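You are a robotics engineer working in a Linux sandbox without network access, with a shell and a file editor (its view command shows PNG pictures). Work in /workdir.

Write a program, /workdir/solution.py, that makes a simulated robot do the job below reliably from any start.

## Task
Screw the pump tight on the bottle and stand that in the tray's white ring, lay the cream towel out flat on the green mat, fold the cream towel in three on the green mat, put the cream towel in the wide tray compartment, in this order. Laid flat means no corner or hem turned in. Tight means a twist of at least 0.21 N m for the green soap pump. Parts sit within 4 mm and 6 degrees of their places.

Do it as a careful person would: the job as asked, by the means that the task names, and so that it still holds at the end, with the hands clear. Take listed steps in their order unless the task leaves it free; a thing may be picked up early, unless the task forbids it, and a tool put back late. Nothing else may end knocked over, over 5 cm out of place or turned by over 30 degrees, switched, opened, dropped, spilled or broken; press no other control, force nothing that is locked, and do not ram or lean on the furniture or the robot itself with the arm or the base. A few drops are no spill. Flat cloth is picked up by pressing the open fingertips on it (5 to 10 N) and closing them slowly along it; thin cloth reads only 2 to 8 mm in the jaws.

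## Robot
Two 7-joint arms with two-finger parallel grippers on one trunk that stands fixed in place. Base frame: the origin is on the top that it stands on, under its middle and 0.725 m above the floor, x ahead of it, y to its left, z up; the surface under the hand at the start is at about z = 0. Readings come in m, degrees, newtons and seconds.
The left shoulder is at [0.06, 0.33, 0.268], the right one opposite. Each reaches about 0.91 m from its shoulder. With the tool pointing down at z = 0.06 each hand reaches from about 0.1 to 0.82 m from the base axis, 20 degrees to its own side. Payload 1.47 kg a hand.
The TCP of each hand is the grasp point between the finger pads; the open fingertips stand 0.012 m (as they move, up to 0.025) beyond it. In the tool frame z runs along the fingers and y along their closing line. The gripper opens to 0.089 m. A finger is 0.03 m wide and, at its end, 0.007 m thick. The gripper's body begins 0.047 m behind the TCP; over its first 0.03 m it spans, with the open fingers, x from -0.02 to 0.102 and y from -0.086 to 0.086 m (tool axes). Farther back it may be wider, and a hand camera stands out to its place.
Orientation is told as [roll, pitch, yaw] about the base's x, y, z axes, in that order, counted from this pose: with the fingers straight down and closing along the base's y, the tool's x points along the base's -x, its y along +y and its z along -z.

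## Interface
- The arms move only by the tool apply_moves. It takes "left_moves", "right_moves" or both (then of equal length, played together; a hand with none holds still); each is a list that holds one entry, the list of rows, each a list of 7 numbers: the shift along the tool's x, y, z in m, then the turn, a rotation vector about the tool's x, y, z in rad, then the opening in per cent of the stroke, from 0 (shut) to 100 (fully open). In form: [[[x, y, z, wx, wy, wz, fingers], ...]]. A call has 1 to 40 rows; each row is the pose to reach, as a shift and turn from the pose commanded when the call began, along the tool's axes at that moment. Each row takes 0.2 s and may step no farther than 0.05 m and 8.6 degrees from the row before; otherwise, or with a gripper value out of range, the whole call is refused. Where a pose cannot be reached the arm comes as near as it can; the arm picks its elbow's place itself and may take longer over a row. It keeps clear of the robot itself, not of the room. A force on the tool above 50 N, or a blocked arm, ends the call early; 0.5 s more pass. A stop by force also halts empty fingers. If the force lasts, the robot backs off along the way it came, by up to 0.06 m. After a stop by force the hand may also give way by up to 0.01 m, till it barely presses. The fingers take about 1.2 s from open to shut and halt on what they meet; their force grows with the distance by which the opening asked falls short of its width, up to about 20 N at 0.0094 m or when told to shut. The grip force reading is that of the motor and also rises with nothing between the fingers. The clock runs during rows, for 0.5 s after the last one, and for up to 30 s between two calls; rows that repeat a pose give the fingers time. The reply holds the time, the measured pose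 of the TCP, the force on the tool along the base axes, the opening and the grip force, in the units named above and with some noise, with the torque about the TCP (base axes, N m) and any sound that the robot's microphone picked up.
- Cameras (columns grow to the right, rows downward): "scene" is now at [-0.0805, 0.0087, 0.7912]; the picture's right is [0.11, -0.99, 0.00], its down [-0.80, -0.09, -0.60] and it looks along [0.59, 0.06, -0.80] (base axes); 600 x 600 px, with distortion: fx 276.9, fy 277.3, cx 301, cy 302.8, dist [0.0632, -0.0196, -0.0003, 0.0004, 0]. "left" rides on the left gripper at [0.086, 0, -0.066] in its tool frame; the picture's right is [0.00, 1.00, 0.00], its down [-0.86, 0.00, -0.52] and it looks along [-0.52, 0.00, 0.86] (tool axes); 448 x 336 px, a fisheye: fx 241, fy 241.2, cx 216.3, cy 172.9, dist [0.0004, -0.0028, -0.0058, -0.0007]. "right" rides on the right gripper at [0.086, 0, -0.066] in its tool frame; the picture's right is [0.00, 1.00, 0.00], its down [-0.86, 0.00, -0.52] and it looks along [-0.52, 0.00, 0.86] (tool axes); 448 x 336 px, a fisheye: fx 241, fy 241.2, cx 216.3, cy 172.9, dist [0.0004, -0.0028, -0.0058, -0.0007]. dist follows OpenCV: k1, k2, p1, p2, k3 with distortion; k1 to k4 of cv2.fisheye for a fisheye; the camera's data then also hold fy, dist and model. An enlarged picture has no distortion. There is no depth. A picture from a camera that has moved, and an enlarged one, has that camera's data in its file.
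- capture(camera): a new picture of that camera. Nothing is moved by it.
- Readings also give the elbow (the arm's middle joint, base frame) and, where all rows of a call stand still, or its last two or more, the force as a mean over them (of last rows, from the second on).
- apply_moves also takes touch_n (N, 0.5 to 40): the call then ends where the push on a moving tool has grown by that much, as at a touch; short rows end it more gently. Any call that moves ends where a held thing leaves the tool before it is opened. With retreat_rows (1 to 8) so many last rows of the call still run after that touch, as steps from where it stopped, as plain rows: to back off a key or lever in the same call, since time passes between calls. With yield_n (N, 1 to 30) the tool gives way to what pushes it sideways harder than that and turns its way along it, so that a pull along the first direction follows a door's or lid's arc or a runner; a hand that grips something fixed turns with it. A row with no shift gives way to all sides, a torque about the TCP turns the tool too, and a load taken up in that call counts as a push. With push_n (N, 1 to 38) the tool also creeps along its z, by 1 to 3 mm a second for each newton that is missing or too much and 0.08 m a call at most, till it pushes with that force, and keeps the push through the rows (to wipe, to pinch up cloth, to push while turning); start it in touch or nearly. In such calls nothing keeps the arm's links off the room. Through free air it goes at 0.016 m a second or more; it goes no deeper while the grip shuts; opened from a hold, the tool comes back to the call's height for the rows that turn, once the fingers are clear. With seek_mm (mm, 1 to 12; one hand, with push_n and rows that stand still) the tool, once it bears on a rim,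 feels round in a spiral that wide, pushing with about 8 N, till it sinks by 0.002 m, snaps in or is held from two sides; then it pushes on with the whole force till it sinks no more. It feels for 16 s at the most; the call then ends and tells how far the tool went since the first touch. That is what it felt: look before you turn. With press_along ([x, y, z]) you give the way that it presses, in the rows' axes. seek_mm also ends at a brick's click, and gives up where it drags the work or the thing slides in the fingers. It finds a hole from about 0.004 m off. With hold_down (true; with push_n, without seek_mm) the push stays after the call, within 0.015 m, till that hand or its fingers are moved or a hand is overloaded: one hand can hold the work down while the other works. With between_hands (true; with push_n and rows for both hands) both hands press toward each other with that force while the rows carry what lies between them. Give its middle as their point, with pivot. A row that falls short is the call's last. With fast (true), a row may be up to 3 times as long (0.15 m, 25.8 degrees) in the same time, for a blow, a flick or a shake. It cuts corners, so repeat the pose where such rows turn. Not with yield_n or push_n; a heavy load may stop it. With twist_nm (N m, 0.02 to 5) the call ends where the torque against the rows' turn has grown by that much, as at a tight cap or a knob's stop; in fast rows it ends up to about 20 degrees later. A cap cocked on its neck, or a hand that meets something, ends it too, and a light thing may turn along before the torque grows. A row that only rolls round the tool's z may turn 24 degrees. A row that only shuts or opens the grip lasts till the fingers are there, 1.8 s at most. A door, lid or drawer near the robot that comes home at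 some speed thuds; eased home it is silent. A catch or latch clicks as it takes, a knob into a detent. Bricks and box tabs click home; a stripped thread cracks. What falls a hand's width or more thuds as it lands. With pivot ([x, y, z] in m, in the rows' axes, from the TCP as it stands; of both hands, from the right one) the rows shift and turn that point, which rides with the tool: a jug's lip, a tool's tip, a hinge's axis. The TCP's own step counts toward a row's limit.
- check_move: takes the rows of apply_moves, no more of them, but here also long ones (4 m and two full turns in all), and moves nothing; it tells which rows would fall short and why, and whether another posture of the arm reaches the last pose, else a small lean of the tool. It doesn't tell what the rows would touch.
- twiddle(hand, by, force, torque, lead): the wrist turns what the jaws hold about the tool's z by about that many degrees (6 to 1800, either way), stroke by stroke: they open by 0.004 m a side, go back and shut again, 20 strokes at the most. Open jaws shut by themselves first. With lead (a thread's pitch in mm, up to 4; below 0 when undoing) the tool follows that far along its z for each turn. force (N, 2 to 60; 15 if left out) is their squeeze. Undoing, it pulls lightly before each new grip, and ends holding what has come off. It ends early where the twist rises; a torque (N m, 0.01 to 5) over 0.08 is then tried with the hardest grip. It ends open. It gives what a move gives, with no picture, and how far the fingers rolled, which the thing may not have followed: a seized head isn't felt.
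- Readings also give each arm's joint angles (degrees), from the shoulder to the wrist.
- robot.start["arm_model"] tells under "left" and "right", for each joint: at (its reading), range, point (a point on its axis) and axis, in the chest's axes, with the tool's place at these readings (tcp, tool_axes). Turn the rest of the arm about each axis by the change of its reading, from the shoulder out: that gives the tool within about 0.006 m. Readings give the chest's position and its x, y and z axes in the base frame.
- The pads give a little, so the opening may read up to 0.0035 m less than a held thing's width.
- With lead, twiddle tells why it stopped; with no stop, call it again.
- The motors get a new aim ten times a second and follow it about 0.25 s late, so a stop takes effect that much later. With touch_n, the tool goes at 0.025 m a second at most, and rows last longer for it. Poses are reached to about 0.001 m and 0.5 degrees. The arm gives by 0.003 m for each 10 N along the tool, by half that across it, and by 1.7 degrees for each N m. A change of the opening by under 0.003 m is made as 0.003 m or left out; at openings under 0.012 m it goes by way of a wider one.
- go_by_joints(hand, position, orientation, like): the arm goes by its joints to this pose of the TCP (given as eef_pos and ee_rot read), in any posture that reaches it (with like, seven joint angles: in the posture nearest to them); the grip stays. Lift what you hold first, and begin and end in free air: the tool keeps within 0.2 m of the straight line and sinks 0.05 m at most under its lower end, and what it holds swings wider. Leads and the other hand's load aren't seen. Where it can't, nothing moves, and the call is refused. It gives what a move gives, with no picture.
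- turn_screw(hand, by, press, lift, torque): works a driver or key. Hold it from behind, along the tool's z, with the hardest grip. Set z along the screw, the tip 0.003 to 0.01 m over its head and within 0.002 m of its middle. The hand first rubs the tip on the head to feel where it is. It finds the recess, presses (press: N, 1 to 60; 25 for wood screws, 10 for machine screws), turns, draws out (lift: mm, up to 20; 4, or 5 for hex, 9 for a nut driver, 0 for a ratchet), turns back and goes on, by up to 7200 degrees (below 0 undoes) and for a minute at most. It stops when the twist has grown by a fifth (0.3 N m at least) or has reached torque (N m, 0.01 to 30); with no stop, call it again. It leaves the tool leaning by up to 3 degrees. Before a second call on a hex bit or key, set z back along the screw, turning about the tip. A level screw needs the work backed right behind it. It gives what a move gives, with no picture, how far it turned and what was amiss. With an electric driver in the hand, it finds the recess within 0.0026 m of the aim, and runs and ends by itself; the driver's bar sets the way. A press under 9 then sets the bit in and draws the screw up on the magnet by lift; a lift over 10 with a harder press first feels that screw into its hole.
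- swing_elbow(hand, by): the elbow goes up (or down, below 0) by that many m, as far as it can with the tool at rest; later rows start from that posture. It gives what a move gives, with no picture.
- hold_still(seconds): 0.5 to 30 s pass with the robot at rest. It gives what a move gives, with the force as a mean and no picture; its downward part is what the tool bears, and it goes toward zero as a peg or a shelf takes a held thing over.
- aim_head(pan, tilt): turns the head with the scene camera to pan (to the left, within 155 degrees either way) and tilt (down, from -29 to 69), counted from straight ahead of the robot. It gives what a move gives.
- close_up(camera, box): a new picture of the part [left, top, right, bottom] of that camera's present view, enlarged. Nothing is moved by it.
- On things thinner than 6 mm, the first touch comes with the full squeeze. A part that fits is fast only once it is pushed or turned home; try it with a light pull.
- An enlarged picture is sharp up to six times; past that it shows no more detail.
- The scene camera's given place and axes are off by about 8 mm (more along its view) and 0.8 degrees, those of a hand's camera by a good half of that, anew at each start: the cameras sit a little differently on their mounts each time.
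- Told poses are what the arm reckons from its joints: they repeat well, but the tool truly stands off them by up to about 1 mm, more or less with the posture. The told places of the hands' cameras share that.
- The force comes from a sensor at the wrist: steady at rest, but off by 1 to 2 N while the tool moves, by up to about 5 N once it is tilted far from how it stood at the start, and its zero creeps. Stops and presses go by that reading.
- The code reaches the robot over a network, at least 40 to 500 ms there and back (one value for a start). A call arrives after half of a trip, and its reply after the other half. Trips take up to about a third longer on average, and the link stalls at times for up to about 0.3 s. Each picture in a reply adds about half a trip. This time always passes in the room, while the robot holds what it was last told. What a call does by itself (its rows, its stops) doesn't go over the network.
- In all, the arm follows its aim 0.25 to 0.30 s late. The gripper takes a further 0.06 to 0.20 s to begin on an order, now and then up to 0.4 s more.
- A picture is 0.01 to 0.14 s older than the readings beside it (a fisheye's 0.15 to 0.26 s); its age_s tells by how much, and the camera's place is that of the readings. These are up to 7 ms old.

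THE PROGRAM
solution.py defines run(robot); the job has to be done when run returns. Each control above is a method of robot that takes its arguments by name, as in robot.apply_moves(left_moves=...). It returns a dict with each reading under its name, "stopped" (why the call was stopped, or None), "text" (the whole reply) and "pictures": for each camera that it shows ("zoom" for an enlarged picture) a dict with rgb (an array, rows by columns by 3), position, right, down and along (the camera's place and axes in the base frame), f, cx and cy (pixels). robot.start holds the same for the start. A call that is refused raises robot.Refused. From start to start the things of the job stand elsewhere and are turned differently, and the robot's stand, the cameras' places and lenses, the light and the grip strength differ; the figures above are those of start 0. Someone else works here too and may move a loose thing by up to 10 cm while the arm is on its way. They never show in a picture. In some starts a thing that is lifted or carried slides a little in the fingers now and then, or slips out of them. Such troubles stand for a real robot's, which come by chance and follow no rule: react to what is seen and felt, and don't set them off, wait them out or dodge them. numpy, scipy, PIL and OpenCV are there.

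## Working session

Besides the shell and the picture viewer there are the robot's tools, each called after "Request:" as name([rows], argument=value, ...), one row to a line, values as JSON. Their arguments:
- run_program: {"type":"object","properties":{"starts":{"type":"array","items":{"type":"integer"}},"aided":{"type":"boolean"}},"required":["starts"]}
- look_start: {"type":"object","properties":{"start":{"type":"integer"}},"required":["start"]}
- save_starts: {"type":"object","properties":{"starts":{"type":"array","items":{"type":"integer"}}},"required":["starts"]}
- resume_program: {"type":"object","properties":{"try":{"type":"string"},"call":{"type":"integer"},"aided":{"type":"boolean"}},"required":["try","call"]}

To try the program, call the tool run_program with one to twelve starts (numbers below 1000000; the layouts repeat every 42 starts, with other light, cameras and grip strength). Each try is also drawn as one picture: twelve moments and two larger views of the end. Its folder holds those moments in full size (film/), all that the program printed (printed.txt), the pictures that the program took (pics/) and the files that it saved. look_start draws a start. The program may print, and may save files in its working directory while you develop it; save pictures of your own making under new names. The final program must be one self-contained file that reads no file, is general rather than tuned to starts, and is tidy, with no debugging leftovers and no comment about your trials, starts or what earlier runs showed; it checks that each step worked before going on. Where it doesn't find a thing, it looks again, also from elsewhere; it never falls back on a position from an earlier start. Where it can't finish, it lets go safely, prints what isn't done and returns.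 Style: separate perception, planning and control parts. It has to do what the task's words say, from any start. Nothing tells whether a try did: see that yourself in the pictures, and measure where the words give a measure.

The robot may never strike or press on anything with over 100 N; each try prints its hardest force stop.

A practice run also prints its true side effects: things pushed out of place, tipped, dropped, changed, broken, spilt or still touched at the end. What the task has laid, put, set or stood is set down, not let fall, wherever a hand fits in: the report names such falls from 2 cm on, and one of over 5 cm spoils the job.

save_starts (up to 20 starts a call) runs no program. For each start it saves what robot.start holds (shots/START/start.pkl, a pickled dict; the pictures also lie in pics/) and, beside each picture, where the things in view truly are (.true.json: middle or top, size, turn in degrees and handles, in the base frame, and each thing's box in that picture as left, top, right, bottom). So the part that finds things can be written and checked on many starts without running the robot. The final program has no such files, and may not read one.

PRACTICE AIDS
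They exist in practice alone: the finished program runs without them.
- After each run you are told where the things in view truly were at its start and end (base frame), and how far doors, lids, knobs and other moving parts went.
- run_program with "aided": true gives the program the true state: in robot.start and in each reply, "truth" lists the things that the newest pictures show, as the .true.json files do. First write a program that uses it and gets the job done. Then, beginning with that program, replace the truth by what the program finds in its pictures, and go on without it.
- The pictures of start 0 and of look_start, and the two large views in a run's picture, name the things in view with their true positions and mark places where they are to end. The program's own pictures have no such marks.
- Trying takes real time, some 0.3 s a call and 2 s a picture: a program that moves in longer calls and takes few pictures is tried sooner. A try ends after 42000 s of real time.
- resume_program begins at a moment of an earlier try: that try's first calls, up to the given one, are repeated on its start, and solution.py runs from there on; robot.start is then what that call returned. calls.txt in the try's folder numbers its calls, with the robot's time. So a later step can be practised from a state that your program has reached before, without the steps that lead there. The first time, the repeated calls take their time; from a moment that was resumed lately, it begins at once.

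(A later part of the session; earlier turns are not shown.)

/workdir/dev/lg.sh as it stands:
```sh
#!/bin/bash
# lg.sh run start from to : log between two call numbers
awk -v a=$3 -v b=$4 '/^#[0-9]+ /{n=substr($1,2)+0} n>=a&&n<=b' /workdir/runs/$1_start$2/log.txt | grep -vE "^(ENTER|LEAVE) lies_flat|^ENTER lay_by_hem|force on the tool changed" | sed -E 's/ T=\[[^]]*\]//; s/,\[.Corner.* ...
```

View /tmp/a.png

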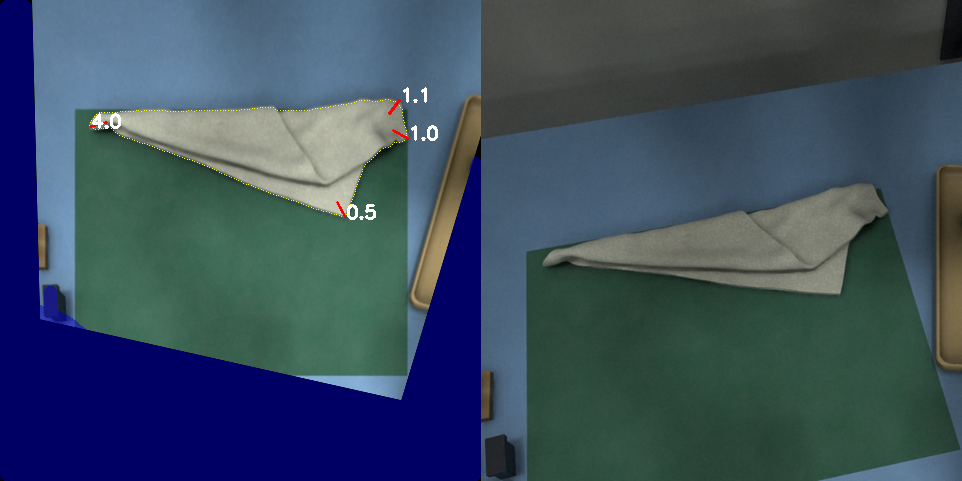

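```bash
cd /workdir; cp -r src /tmp/src_024; cat dev/sub.py dev/tmock.py dev/mock.py dev/tm.sh; grep -h -B3 -A3 "fall short\|falls short" runs/024_start*/log.txt | grep -E "check_move|TAKE" | cut -c1-420 | head -30
```

```text
def sub(f,a,b):
    f='/workdir/src/'+f; s=open(f).read(); assert s.count(a)==1,(f,s.count(a),a); open(f,'w').write(s.replace(a,b))
def between(f,a,b,new):
    f='/workdir/src/'+f; s=open(f).read(); i=s.index(a); j=s.index(b,i) if b else len(s); open(f,'w').write(s[:i]+new+s[j:])
# dry run of the towel job on the kinematic mock: tmock.py seed start...
exec(open('/workdir/dev/mock.py').read())
import time,warnings; warnings.filterwarnings('ignore')
def dry(s,seed):
    m,rig,eyes,cl,T=setup(s); room=rig.planner.room; rng=np.random.default_rng(s+1000*seed)
    room.clutter=c=Clutter(room.mat,room.tray,eyes.overviews); c.free|=eyes.hidden(eyes.overviews[0],'scene')(c.view.points); c._measure(); c.update=lambda o:None
    eyes.follow_tray=lambda:None; eyes.towel=lambda around,*a: Outline(painted(m.start,room,eyes.poly),at_height(around,0))
    h=Box(T['cream towel']['centre'],rng.uniform(0,360),[1,1])
    eyes.poly=h.world(np.array([0.14,0.06,0.0,-0.07,-0.1,-0.1,-0.07,0,0.06]),np.array([0,0.08,0.1,0.08,0.03,-0.03,-0.08,-0.1,-0.08]))
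    out=[]; jit=lambda b:Box(b.centre+rng.normal(0,0.006,3),b.yaw+rng.normal(0,2),b.size)
    lay0,carry0,fold0=cl.lay,cl.carry,cl.fold; S=dict(n=0)
    def lay(l,plans,st):
        lay0(l,plans,st); b=jit(l.site); sg=np.sign(l.onward@b.across)
        if st==DIAGONAL_SPAN:
            eyes.poly=b.world(np.array([0.23,0.11,0,-0.11,-0.23]),sg*np.array([0.11,-0.115,-0.045,-0.115,0.11])); out.append(f'M{l.site.yaw:.0f}')
        else:
            S['n']+=1; eyes.poly=b.corners(); k=''
            if S['n']==1:
                i=rng.integers(4); P=b.corners(); eyes.poly=np.vstack([P[:i],P[i]+unit(P[i-1]-P[i])*0.05,P[i]+unit(P[(i+1)%4]-P[i])*0.05,P[i+1:]])
            else: k=f" off{room.mat.distance(l.site.corners()).max()*1000:.0f} tr{room.tray.distance(l.site.grid(30,30)).min()*1000:.0f} cl{room.clutter.distance(l.site.grid(30,30)).min()*1000:.0f}"
            out.append(f"{'L' if l.site.size[0]>0.3 else 's'}({l.first_yaw:.0f}>{l.first_yaw+l.swivel:.0f} m{plans['left'].merit:.1f}{k})")
    def carry(scripts,**k):
        carry0(scripts,**k)
        if len(scripts)==1 and k.get('step')==0.02 and k.get('smooth') and job.folds==0:
            (hd,(a,b)),=scripts.items(); u=unit(at_height(b[0]-a[0],0)); t=Box(a[0]-u*0.04,bearing(u),[1,1])
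            eyes.poly=t.world(np.array([0,0.08,0.25,0.25,0.08]),np.array([0,-0.08,-0.03,0.03,0.08])); out.append('trail-'+hd[0])
    def fold(boxes,flap,below):
        b=fold0(boxes,flap,below)
        if b: eyes.poly=Box(b.world(-flap/2,0),b.yaw,[b.size[0]-flap,b.size[1]]).corners()
        out.append(f'fold{b.yaw%360:.0f}' if b else 'NOFOLD'); return b
    stow0=cl.stow
    def stow(p):
        r=stow0(p); c=compartment(room.tray); eyes.poly=Box(c.centre,c.yaw,p.size).corners(); out.append('stow'); return r
    cl.stow=stow
    cl.lay,cl.carry,cl.fold=lay,carry,fold; job=Laundry(cl); worst=0
    try:
        for i in range(12):
            t=time.time()
            try: done=job.step()
            except Mishap as e: out.append(f'MISHAP({str(e)[-12:]} {m.short[-1:]})'); cl.free_hands(); done=False
            worst=max(worst,time.time()-t)
            if done: out.append('stowed'); break
        else: out.append('UNFINISHED')
    except Failure as e: out.append(f'FAIL {e}')
    print(s,f't={m.t:.0f} cpu={worst:.1f}',' '.join(out),flush=True)
if __name__=='__main__':
    for s in sys.argv[2:]: dry(int(s),int(sys.argv[1]))
# kinematic stand-in for the robot, for dry runs
exec(open('/workdir/dev/off.py').read())
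class Mock:
    class Refused(Exception): pass
    def __init__(s,st):
        s.start=st; s.arms={h:Arm(st,h) for h in HANDS}; s.q={h:np.radians(st[h+'_joint angles']) for h in HANDS}; s.g={h:0.0888 for h in HANDS}; s.t=0; s.n=0; s.short=[]
    def pose(s,h):
        p,a=s.arms[h].forward(s.q[h][None])[:2]; return p[0],a[0]
    def reply(s,stopped=None,text=''):
        s.n+=1; r=dict(clock=round(s.t,1),stopped=stopped,text=text,pictures={})
        for h in HANDS:
            p,a=s.pose(h); r.update({h+'_eef_pos':p.tolist(),h+'_ee_rot':reading_from_axes(a).tolist(),h+'_finger_gap':s.g[h],h+'_force':[0,0,0],h+'_wrist_torque':[0,0,0],h+'_joint angles':np.degrees(s.q[h]).tolist(),h+'_grasp_force':0})
        return r
    def go_by_joints(s,hand,position,orientation,like):
        s.t+=1.5+np.abs(s.q[hand]-np.radians(like)).max()*0.8; s.q[hand]=np.radians(like); return s.reply()
    def hold_still(s,seconds): s.t+=seconds; return s.reply()
    def check_move(s,**k): return dict(text='ok')
    def apply_moves(s,touch_n=None,push_n=None,press_along=None,**k):
        stopped=None; text=''
        for key,(rows,) in k.items():
            h=key[:-6]; p0,a0=s.pose(h); last=np.zeros(6); assert 1<=len(rows)<=40,len(rows)
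            for r in rows:
                r=np.array(r); assert np.linalg.norm(r[:3]-last[:3])<=0.0501 and np.degrees((Rotation.from_rotvec(last[3:6]).inv()*Rotation.from_rotvec(r[3:6])).magnitude())<8.61 and 0<=r[6]<=100,(r,last); last=r[:6]
                p=p0+a0@r[:3]; a=a0@Rotation.from_rotvec(r[3:6]).as_matrix(); s.g[h]=max(0.004,r[6]/100*0.089)
                if touch_n and (p+a[:,2]*tip_reach(s.g[h]))[2]<0.001: stopped='touch'; break
                q,miss=s.arms[h].solve(s.q[h][None],p[None],a[None],8); s.q[h]=q[0]
                if miss[0]>0.004 or s.arms[h].room_in_joints(q)[0]<0: text='out of reach'; s.short.append((s.n,h,p.round(3)))
        s.t+=0.2*len(rows)+0.7
        return s.reply(stopped,text)
def painted(st,room,poly):
    n=1100; f=700; pos=at_height(np.mean(poly,0),0.8)
    pic=Picture(dict(rgb=np.zeros((n,n,3),np.uint8),f=f,cx=n/2,cy=n/2,position=pos,right=[0,-1,0],down=[-1,0,0],along=[0,0,-1]))
    col=lambda k,l:(np.exp([HUES[k][0],0,HUES[k][1]])*l).tolist()
    pic.rgb[:]=col(MAT,80); cv2.fillPoly(pic.rgb,[np.round(pic.project(np.array(poly)*[1,1,0]+[0,0,0.004])*16).astype(np.int32)],col(TOWEL,160),shift=4)
    return pic
def setup(s):
    st,T=load(s); room=true_room(T); m=Mock(st); pl=Planner(st,room); rig=Rig(m,pl); rig.reply={**m.reply(),'pictures':st['pictures']}; eyes=Eyes(rig)
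    room.things={'bottle':bottle_balls(room.tray.world(*RING_IN_TRAY,TRAY_FLOOR),True)}
    p=Picture(st['pictures']['scene'],eyes.casts['scene']); mat,err=calibrate([('scene',p.axes,p)],room.mat); q=corrected(p,p.axes,err['scene'])
    ch=turn(UP,room.mat.yaw-mat.yaw); eyes.overviews=[q.carried(ch,room.mat.centre-ch@mat.centre)]
    eyes.poly=None; eyes.towel=lambda *a,**k: Outline(painted(st,room,eyes.poly),room.mat.centre)
    return m,rig,eyes,Cloth(rig,eyes),T
#!/bin/bash
# tm.sh seed starts... : dry runs on two cores
export OMP_NUM_THREADS=1 OPENBLAS_NUM_THREADS=1; cd /workdir; seed=$1; shift; a=(); b=(); i=0
for s in "$@"; do if ((i%2)); then a+=($s); else b+=($s); fi; ((i++)); done
python3 dev/tmock.py $seed "${a[@]}" > /tmp/a.txt 2>&1 & python3 dev/tmock.py $seed "${b[@]}" > /tmp/b.txt 2>&1; wait; cat /tmp/a.txt /tmp/b.txt | sort -n | cut -c1-330
#109 check_move left hand would fall short: row 3 (row 3: the arm is stretched; short by 0.005 m and 0.0 degrees; another posture of the arm reaches the last pose)
#34 check_move left hand would fall short: row 7, 8 (row 7: the arm would meet the robot's body; short by 0.07 m and 7.0 degrees; another posture of the arm reaches the last pose)
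#44 check_move left hand would fall short: row 7, 8 (row 7: the arm would meet the robot's body; short by 0.072 m and 7.0 degrees; another posture of the arm reaches the last pose)
```

```bash
cd /workdir; grep -l "fall short" runs/024_start*/log.txt; dev/lg.sh 024 59 30 56 330; for f in $(grep -l "is stretched" runs/024_start*/log.txt); do grep -B6 "is stretched" $f | cut -c1-400; done; grep -B8 "finds no way" runs/024_start71/log.txt | cut -c1-330
```

```text
runs/024_start51/log.txt
runs/024_start59/log.txt
#30 close_up {'camera': 'scene', 'box': [182, 206, 413, 437]}
   towel [[0.27, -0.23, 0.003], [0.172, -0.17, 0.003], [0.339, 0.182, 0.034], [0.151, 0.114, 0.003]] 0.45 0.039
   towel [[0.27, -0.23, 0.003], [0.172, -0.17, 0.003], [0.339, 0.182, 0.034], [0.151, 0.114, 0.003]] 0.45 0.039
LOOK 30 Outline(area=0.47 Box([ 0.2362 -0.0443],80.5,[0.3992 0.129 ]) short=0.1136 folds=0 hems [(s, 5.4)]
FLAT False
TAKE {'left': ([0.17, 0.113], -72, 90, 25, 0.03), 'right': ([0.347, 0.162], -119, 0, 0, 0.071)} merit 4.6 end {'left': ([0.041, -0.113, 0.034], [-0.0, -0.0, -30.0]), 'right': ([0.213, -0.203, 0.032], [4.0, -22.0, -168.0])}
#31 go_by  t=86.5 l [0.3982,0.0675,0.3897] r=[-29.1,18.2,96.6] F=[-0.2,-0.6,0.9] g=0.0439/0.0
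#32 go_by  t=89.0 l [0.1621,0.11,0.1246] r=[-0.3,-25.0,18.5] F=[0.0,-0.3,0.7] g=0.0439/0.1
#33 go_by  t=91.7 r [0.3479,0.1611,0.1201] r=[0.0,0.1,-118.8] F=[0.4,0.2,0.1] g=0.0449/0.1
#34 check_move left hand would fall short: row 7, 8 (row 7: the arm would meet the robot's body; short by 0.07 m and 7.0 degrees; another posture of the arm reaches the last pose)
RAISE lay_by_hem Mishap("the arms would be in each other's way")
ENTER free_hands ()
#35 apply  t=93.4 l [0.1621,0.11,0.1246] r=[-0.3,-25.0,18.5] F=[-0.1,-0.2,0.5] g=0.0439/0.1
#35 apply  t=93.4 r [0.3468,0.1613,0.1202] r=[0.0,0.1,-118.8] F=[0.3,0.1,0.1] g=0.0449/0.0
#36 apply  t=94.9 l [0.1618,0.1095,0.2051] r=[-0.1,-25.0,18.2] F=[-0.1,-0.2,0.6] g=0.0439/0.2
#36 apply  t=94.9 r [0.3466,0.1613,0.2001] r=[0.0,0.1,-118.8] F=[0.4,0.1,-0.3] g=0.0449/0.1
LEAVE free_hands None
#37 go_by  t=97.6 r [0.497,-0.3293,0.7395] r=[0.5,71.9,-179.4] F=[0.3,0.3,0.3] g=0.0449/0.0
#38 go_by  t=100.2 l [0.4958,0.3303,0.741] r=[-0.2,71.8,179.9] F=[-0.2,-0.6,1.0] g=0.0439/0.1
#39 close_up {'camera': 'scene', 'box': [182, 206, 413, 437]}
   towel [[0.27, -0.23, 0.003], [0.172, -0.17, 0.003], [0.339, 0.182, 0.034], [0.151, 0.114, 0.003]] 0.45 0.039
   towel [[0.27, -0.23, 0.003], [0.172, -0.17, 0.003], [0.339, 0.182, 0.034], [0.151, 0.114, 0.003]] 0.45 0.039
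LOOK 39 Outline(area=0.47 Box([ 0.2362 -0.044 ],80.4,[0.3992 0.129 ]) short=0.1137 folds=0 hems [(s, 5.1)]
FLAT False
TAKE {'left': ([0.17, 0.113], -72, 90, 25, 0.03), 'right': ([0.347, 0.162], -118, 0, 0, 0.071)} merit 2.9 end {'left': ([0.041, -0.113, 0.034], [-0.0, -0.0, -30.0]), 'right': ([0.213, -0.203, 0.032], [4.0, -22.0, -167.0])}
#40 go_by  t=107.3 l [0.3993,0.0693,0.3901] r=[-28.8,18.0,97.4] F=[-0.2,-0.4,0.8] g=0.0439/0.2
#41 go_by  t=109.1 l [0.1627,0.111,0.1247] r=[0.1,-25.2,18.4] F=[0.2,-0.2,0.7] g=0.0439/0.0
#42 go_by  t=110.7 r [0.5765,-0.0251,0.4062] r=[10.1,31.6,-145.1] F=[0.5,0.0,0.1] g=0.0449/0.1
#43 go_by  t=112.2 r [0.3477,0.1631,0.1191] r=[0.0,-0.2,-118.2] F=[0.4,0.1,-0.1] g=0.0449/0.2
#44 check_move left hand would fall short: row 7, 8 (row 7: the arm would meet the robot's body; short by 0.072 m and 7.0 degrees; another posture of the arm reaches the last pose)
RAISE lay_by_hem Mishap("the arms would be in each other's way")
ENTER free_hands ()
#45 apply  t=113.9 l [0.163,0.1107,0.125] r=[0.0,-25.1,18.6] F=[0.0,-0.1,0.5] g=0.0439/0.1
#45 apply  t=113.9 r [0.3468,0.162,0.1201] r=[-0.1,-0.1,-118.0] F=[0.2,0.1,0.1] g=0.0449/0.0
#46 apply  t=116.2 l [0.1627,0.1103,0.2039] r=[0.0,-25.1,18.6] F=[-0.3,-0.2,0.6] g=0.0439/0.1
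#46 apply  t=116.2 r [0.346,0.1618,0.1995] r=[-0.1,-0.1,-117.9] F=[0.3,0.2,0.1] g=0.0449/0.1
LEAVE free_hands None
#47 go_by  t=119.0 r [0.4971,-0.3282,0.7398] r=[0.2,72.1,-179.6] F=[0.4,0.3,0.3] g=0.0449/0.0
#48 go_by  t=121.5 l [0.4955,0.3298,0.7406] r=[0.6,71.8,-179.6] F=[-0.7,-0.5,1.4] g=0.0439/0.1
#49 close_up {'camera': 'scene', 'box': [182, 206, 413, 437]}
   towel [[0.27, -0.23, 0.003], [0.172, -0.17, 0.003], [0.339, 0.182, 0.034], [0.151, 0.114, 0.003]] 0.45 0.039
   towel [[0.27, -0.23, 0.003], [0.172, -0.17, 0.003], [0.339, 0.182, 0.034], [0.151, 0.114, 0.003]] 0.45 0.039
LOOK 49 Outline(area=0.47 Box([ 0.2363 -0.0445],80.5,[0.3994 0.1289]) short=0.1136 folds=0 hems [(s, 5.5)]
FLAT False
LEAVE lay_by_hem None
ENTER lay_by_diagonal (.,Corner([ 0.2156 -0.2572],in=53,ang=90,f=1.0))
#50 go_by  t=127.0 l [0.5382,-0.0246,0.4429] r=[41.5,10.5,-152.7] F=[0.2,-0.5,0.7] g=0.0439/0.1
#51 go_by  t=129.5 l [0.2361,-0.2302,0.125] r=[-0.2,-24.9,-126.5] F=[0.2,-0.1,0.4] g=0.0439/0.1
#52 check_move every row is in reach
#53 close_up {'camera': 'scene', 'box': [182, 206, 413, 437]}
   towel [[0.27, -0.23, 0.003], [0.172, -0.17, 0.003], [0.339, 0.182, 0.034], [0.151, 0.114, 0.003]] 0.45 0.039
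#54 apply  t=132.0 l [0.2352,-0.2311,0.0594] r=[0.1,-25.0,-126.6] F=[0.5,-0.1,0.3] g=0.0713/0.1
#55 apply {'touch_n': 3} t=134.7 l [0.2352,-0.2311,0.0275] r=[-0.1,-25.0,-126.5] F=[0.1,-0.4,2.1] g=0.0713/0.3
#56 apply {'push_n': 8} t=139.5 l [0.2336,-0.2311,0.0322] r=[0.2,-25.1,-126.7] F=[-2.3,0.9,8.2] g=0.012/24.1
ENTER lay_by_hem (.,((0,Box([0.435  0.0544],90.0,[0.418 0.257])),(0.8415,Box([0.385  0.0012],0.0,[0.418 0.257])),(7.053,Box([0.385  0.0544],135.0,[0.418 0.257])),(7.08,Box([0.385  0.0325],150.0,[0.418 0.257])),(7.081,Box([0.385  0.0325],30.0,[0.418 0.257])),(7.29,Box([0.3881 0.0731],45.0,[0.418 0.257]))),(.,.,.))
TAKE {'left': ([0.528, 0.254], -87, 270, 0, 0.03), 'right': ([0.308, 0.241], -87, 270, 0, 0.03)} merit 8.5 end {'left': ([0.574, 0.112, 0.034], [-0.0, -0.0, -90.0]), 'right': ([0.564, -0.114, 0.032], [23.0, 10.0, -88.0])}
#105 go_by  t=287.5/2304 l p=[0.5281,0.2535,0.3598] r=[0.1,0.0,-176.7] F=[0.1,0.0,-0.3] T=[-0.01,0.02,0.0] g=0.0444/0.0
#106 go_by  t=289.1/2307 l p=[0.5276,0.2534,0.1194] r=[0.1,0.0,-176.7] F=[-0.1,0.2,-0.1] T=[-0.04,-0.03,-0.01] g=0.0444/0.1
#107 go_by  t=291.3/2313 r p=[0.361,-0.3298,0.3994] r=[0.1,-0.1,179.8] F=[-0.4,0.1,0.3] T=[-0.01,-0.07,-0.01] g=0.0439/0.1
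#108 go_by  t=293.5/2317 r p=[0.3082,0.2411,0.1192] r=[0.1,0.2,-176.5] F=[-0.2,0.1,0.2] T=[0.0,-0.05,-0.01] g=0.0439/0.1
#109 check_move left hand would fall short: row 3 (row 3: the arm is stretched; short by 0.005 m and 0.0 degrees; another posture of the arm reaches the last pose)
LAY Box([0.385  0.0606],0.0,[0.418 0.257]) 6>0 span 0.358 onward 90 face 1 var D
#220 apply  t=612.5/5375 l p=[0.5507,-0.1041,0.2985] r=[-0.9,0.1,-90.4] F=[-16.8,0.7,0.3] T=[-0.07,0.46,-0.01] g=0.0043/27.6
#220 apply  t=612.5/5375 r p=[0.2143,-0.0993,0.3015] r=[0.9,0.1,-90.0] F=[16.8,-0.3,-0.6] T=[-0.02,-0.41,0.12] g=0.0047/28.0
ENTER stretch (0.398)
#221 apply {'touch_n': 3} t=613.7/5384 l p=[0.5471,-0.1071,0.2966] r=[-1.9,0.0,-90.8] F=[-8.9,0.1,-0.4] T=[0.02,0.19,0.03] g=0.0043/27.7
#221 apply {'touch_n': 3} t=613.7/5384 r p=[0.2168,-0.0997,0.3008] r=[0.8,0.0,-90.1] F=[8.9,-0.2,-0.3] T=[-0.01,-0.17,0.07] g=0.0043/27.8
      >> ['left hand out of reach, approached as far as the arm can: row 3 (row 3: the arm is stretched; short by 0.006 m and 0.0 degrees)', "stopped in row 3 (right hand): the force on the tool changed by as much as was asked; the commanded pose now lies on the row's line, as far along as the tool got"]
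ENTER lay_by_hem (.,((0,Box([ 0.385  -0.0769],0.0,[0.418 0.257])),(3.079,Box([ 0.4662 -0.1237],90.0,[0.418 0.257])),(7.336,Box([ 0.385  -0.1081],150.0,[0.418 0.257])),(7.35,Box([ 0.385  -0.1019],30.0,[0.418 0.257])),(9.257,Box([ 0.4006 -0.0987],45.0,[0.418 0.257])),(10.17,Box([ 0.4475 -0.0987],60.0,[0.418 0.257]))),(.,.,.))
TAKE {'left': ([0.202, 0.029], -3, 90, 0, 0.03), 'right': ([0.189, -0.191], -3, 90, -25, 0.03)} merit 7.4 end {'left': ([0.196, 0.034, 0.034], [-0.0, -0.0, 90.0]), 'right': ([0.205, -0.184, 0.032], [20.0, 10.0, 92.0])}
#133 go_by  t=380.7/3099 l p=[0.4574,0.0529,0.4045] r=[-13.7,33.6,126.4] F=[0.0,0.2,0.6] T=[-0.05,0.06,-0.05] g=0.0439/0.1
#134 go_by  t=383.2/3108 l p=[0.2029,0.0286,0.12] r=[0.0,0.0,86.8] F=[-0.1,0.0,0.8] T=[-0.01,-0.01,0.0] g=0.0439/0.1
#135 go_by  t=385.5/3116 r p=[0.3614,-0.3304,0.3986] r=[-0.1,0.1,179.9] F=[0.8,0.2,0.4] T=[-0.04,0.12,-0.01] g=0.0449/0.0
#136 go_by_joints REFUSED it found no way there; nothing moved
#137 go_by  t=387.0/3121 r p=[0.3618,-0.3304,0.3988] r=[-0.1,0.1,179.9] F=[0.9,0.2,0.3] T=[-0.04,0.13,-0.01] g=0.0449/0.0
#138 go_by_joints REFUSED it found no way there; nothing moved
RAISE lay_by_hem Mishap('the right arm finds no way')
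```

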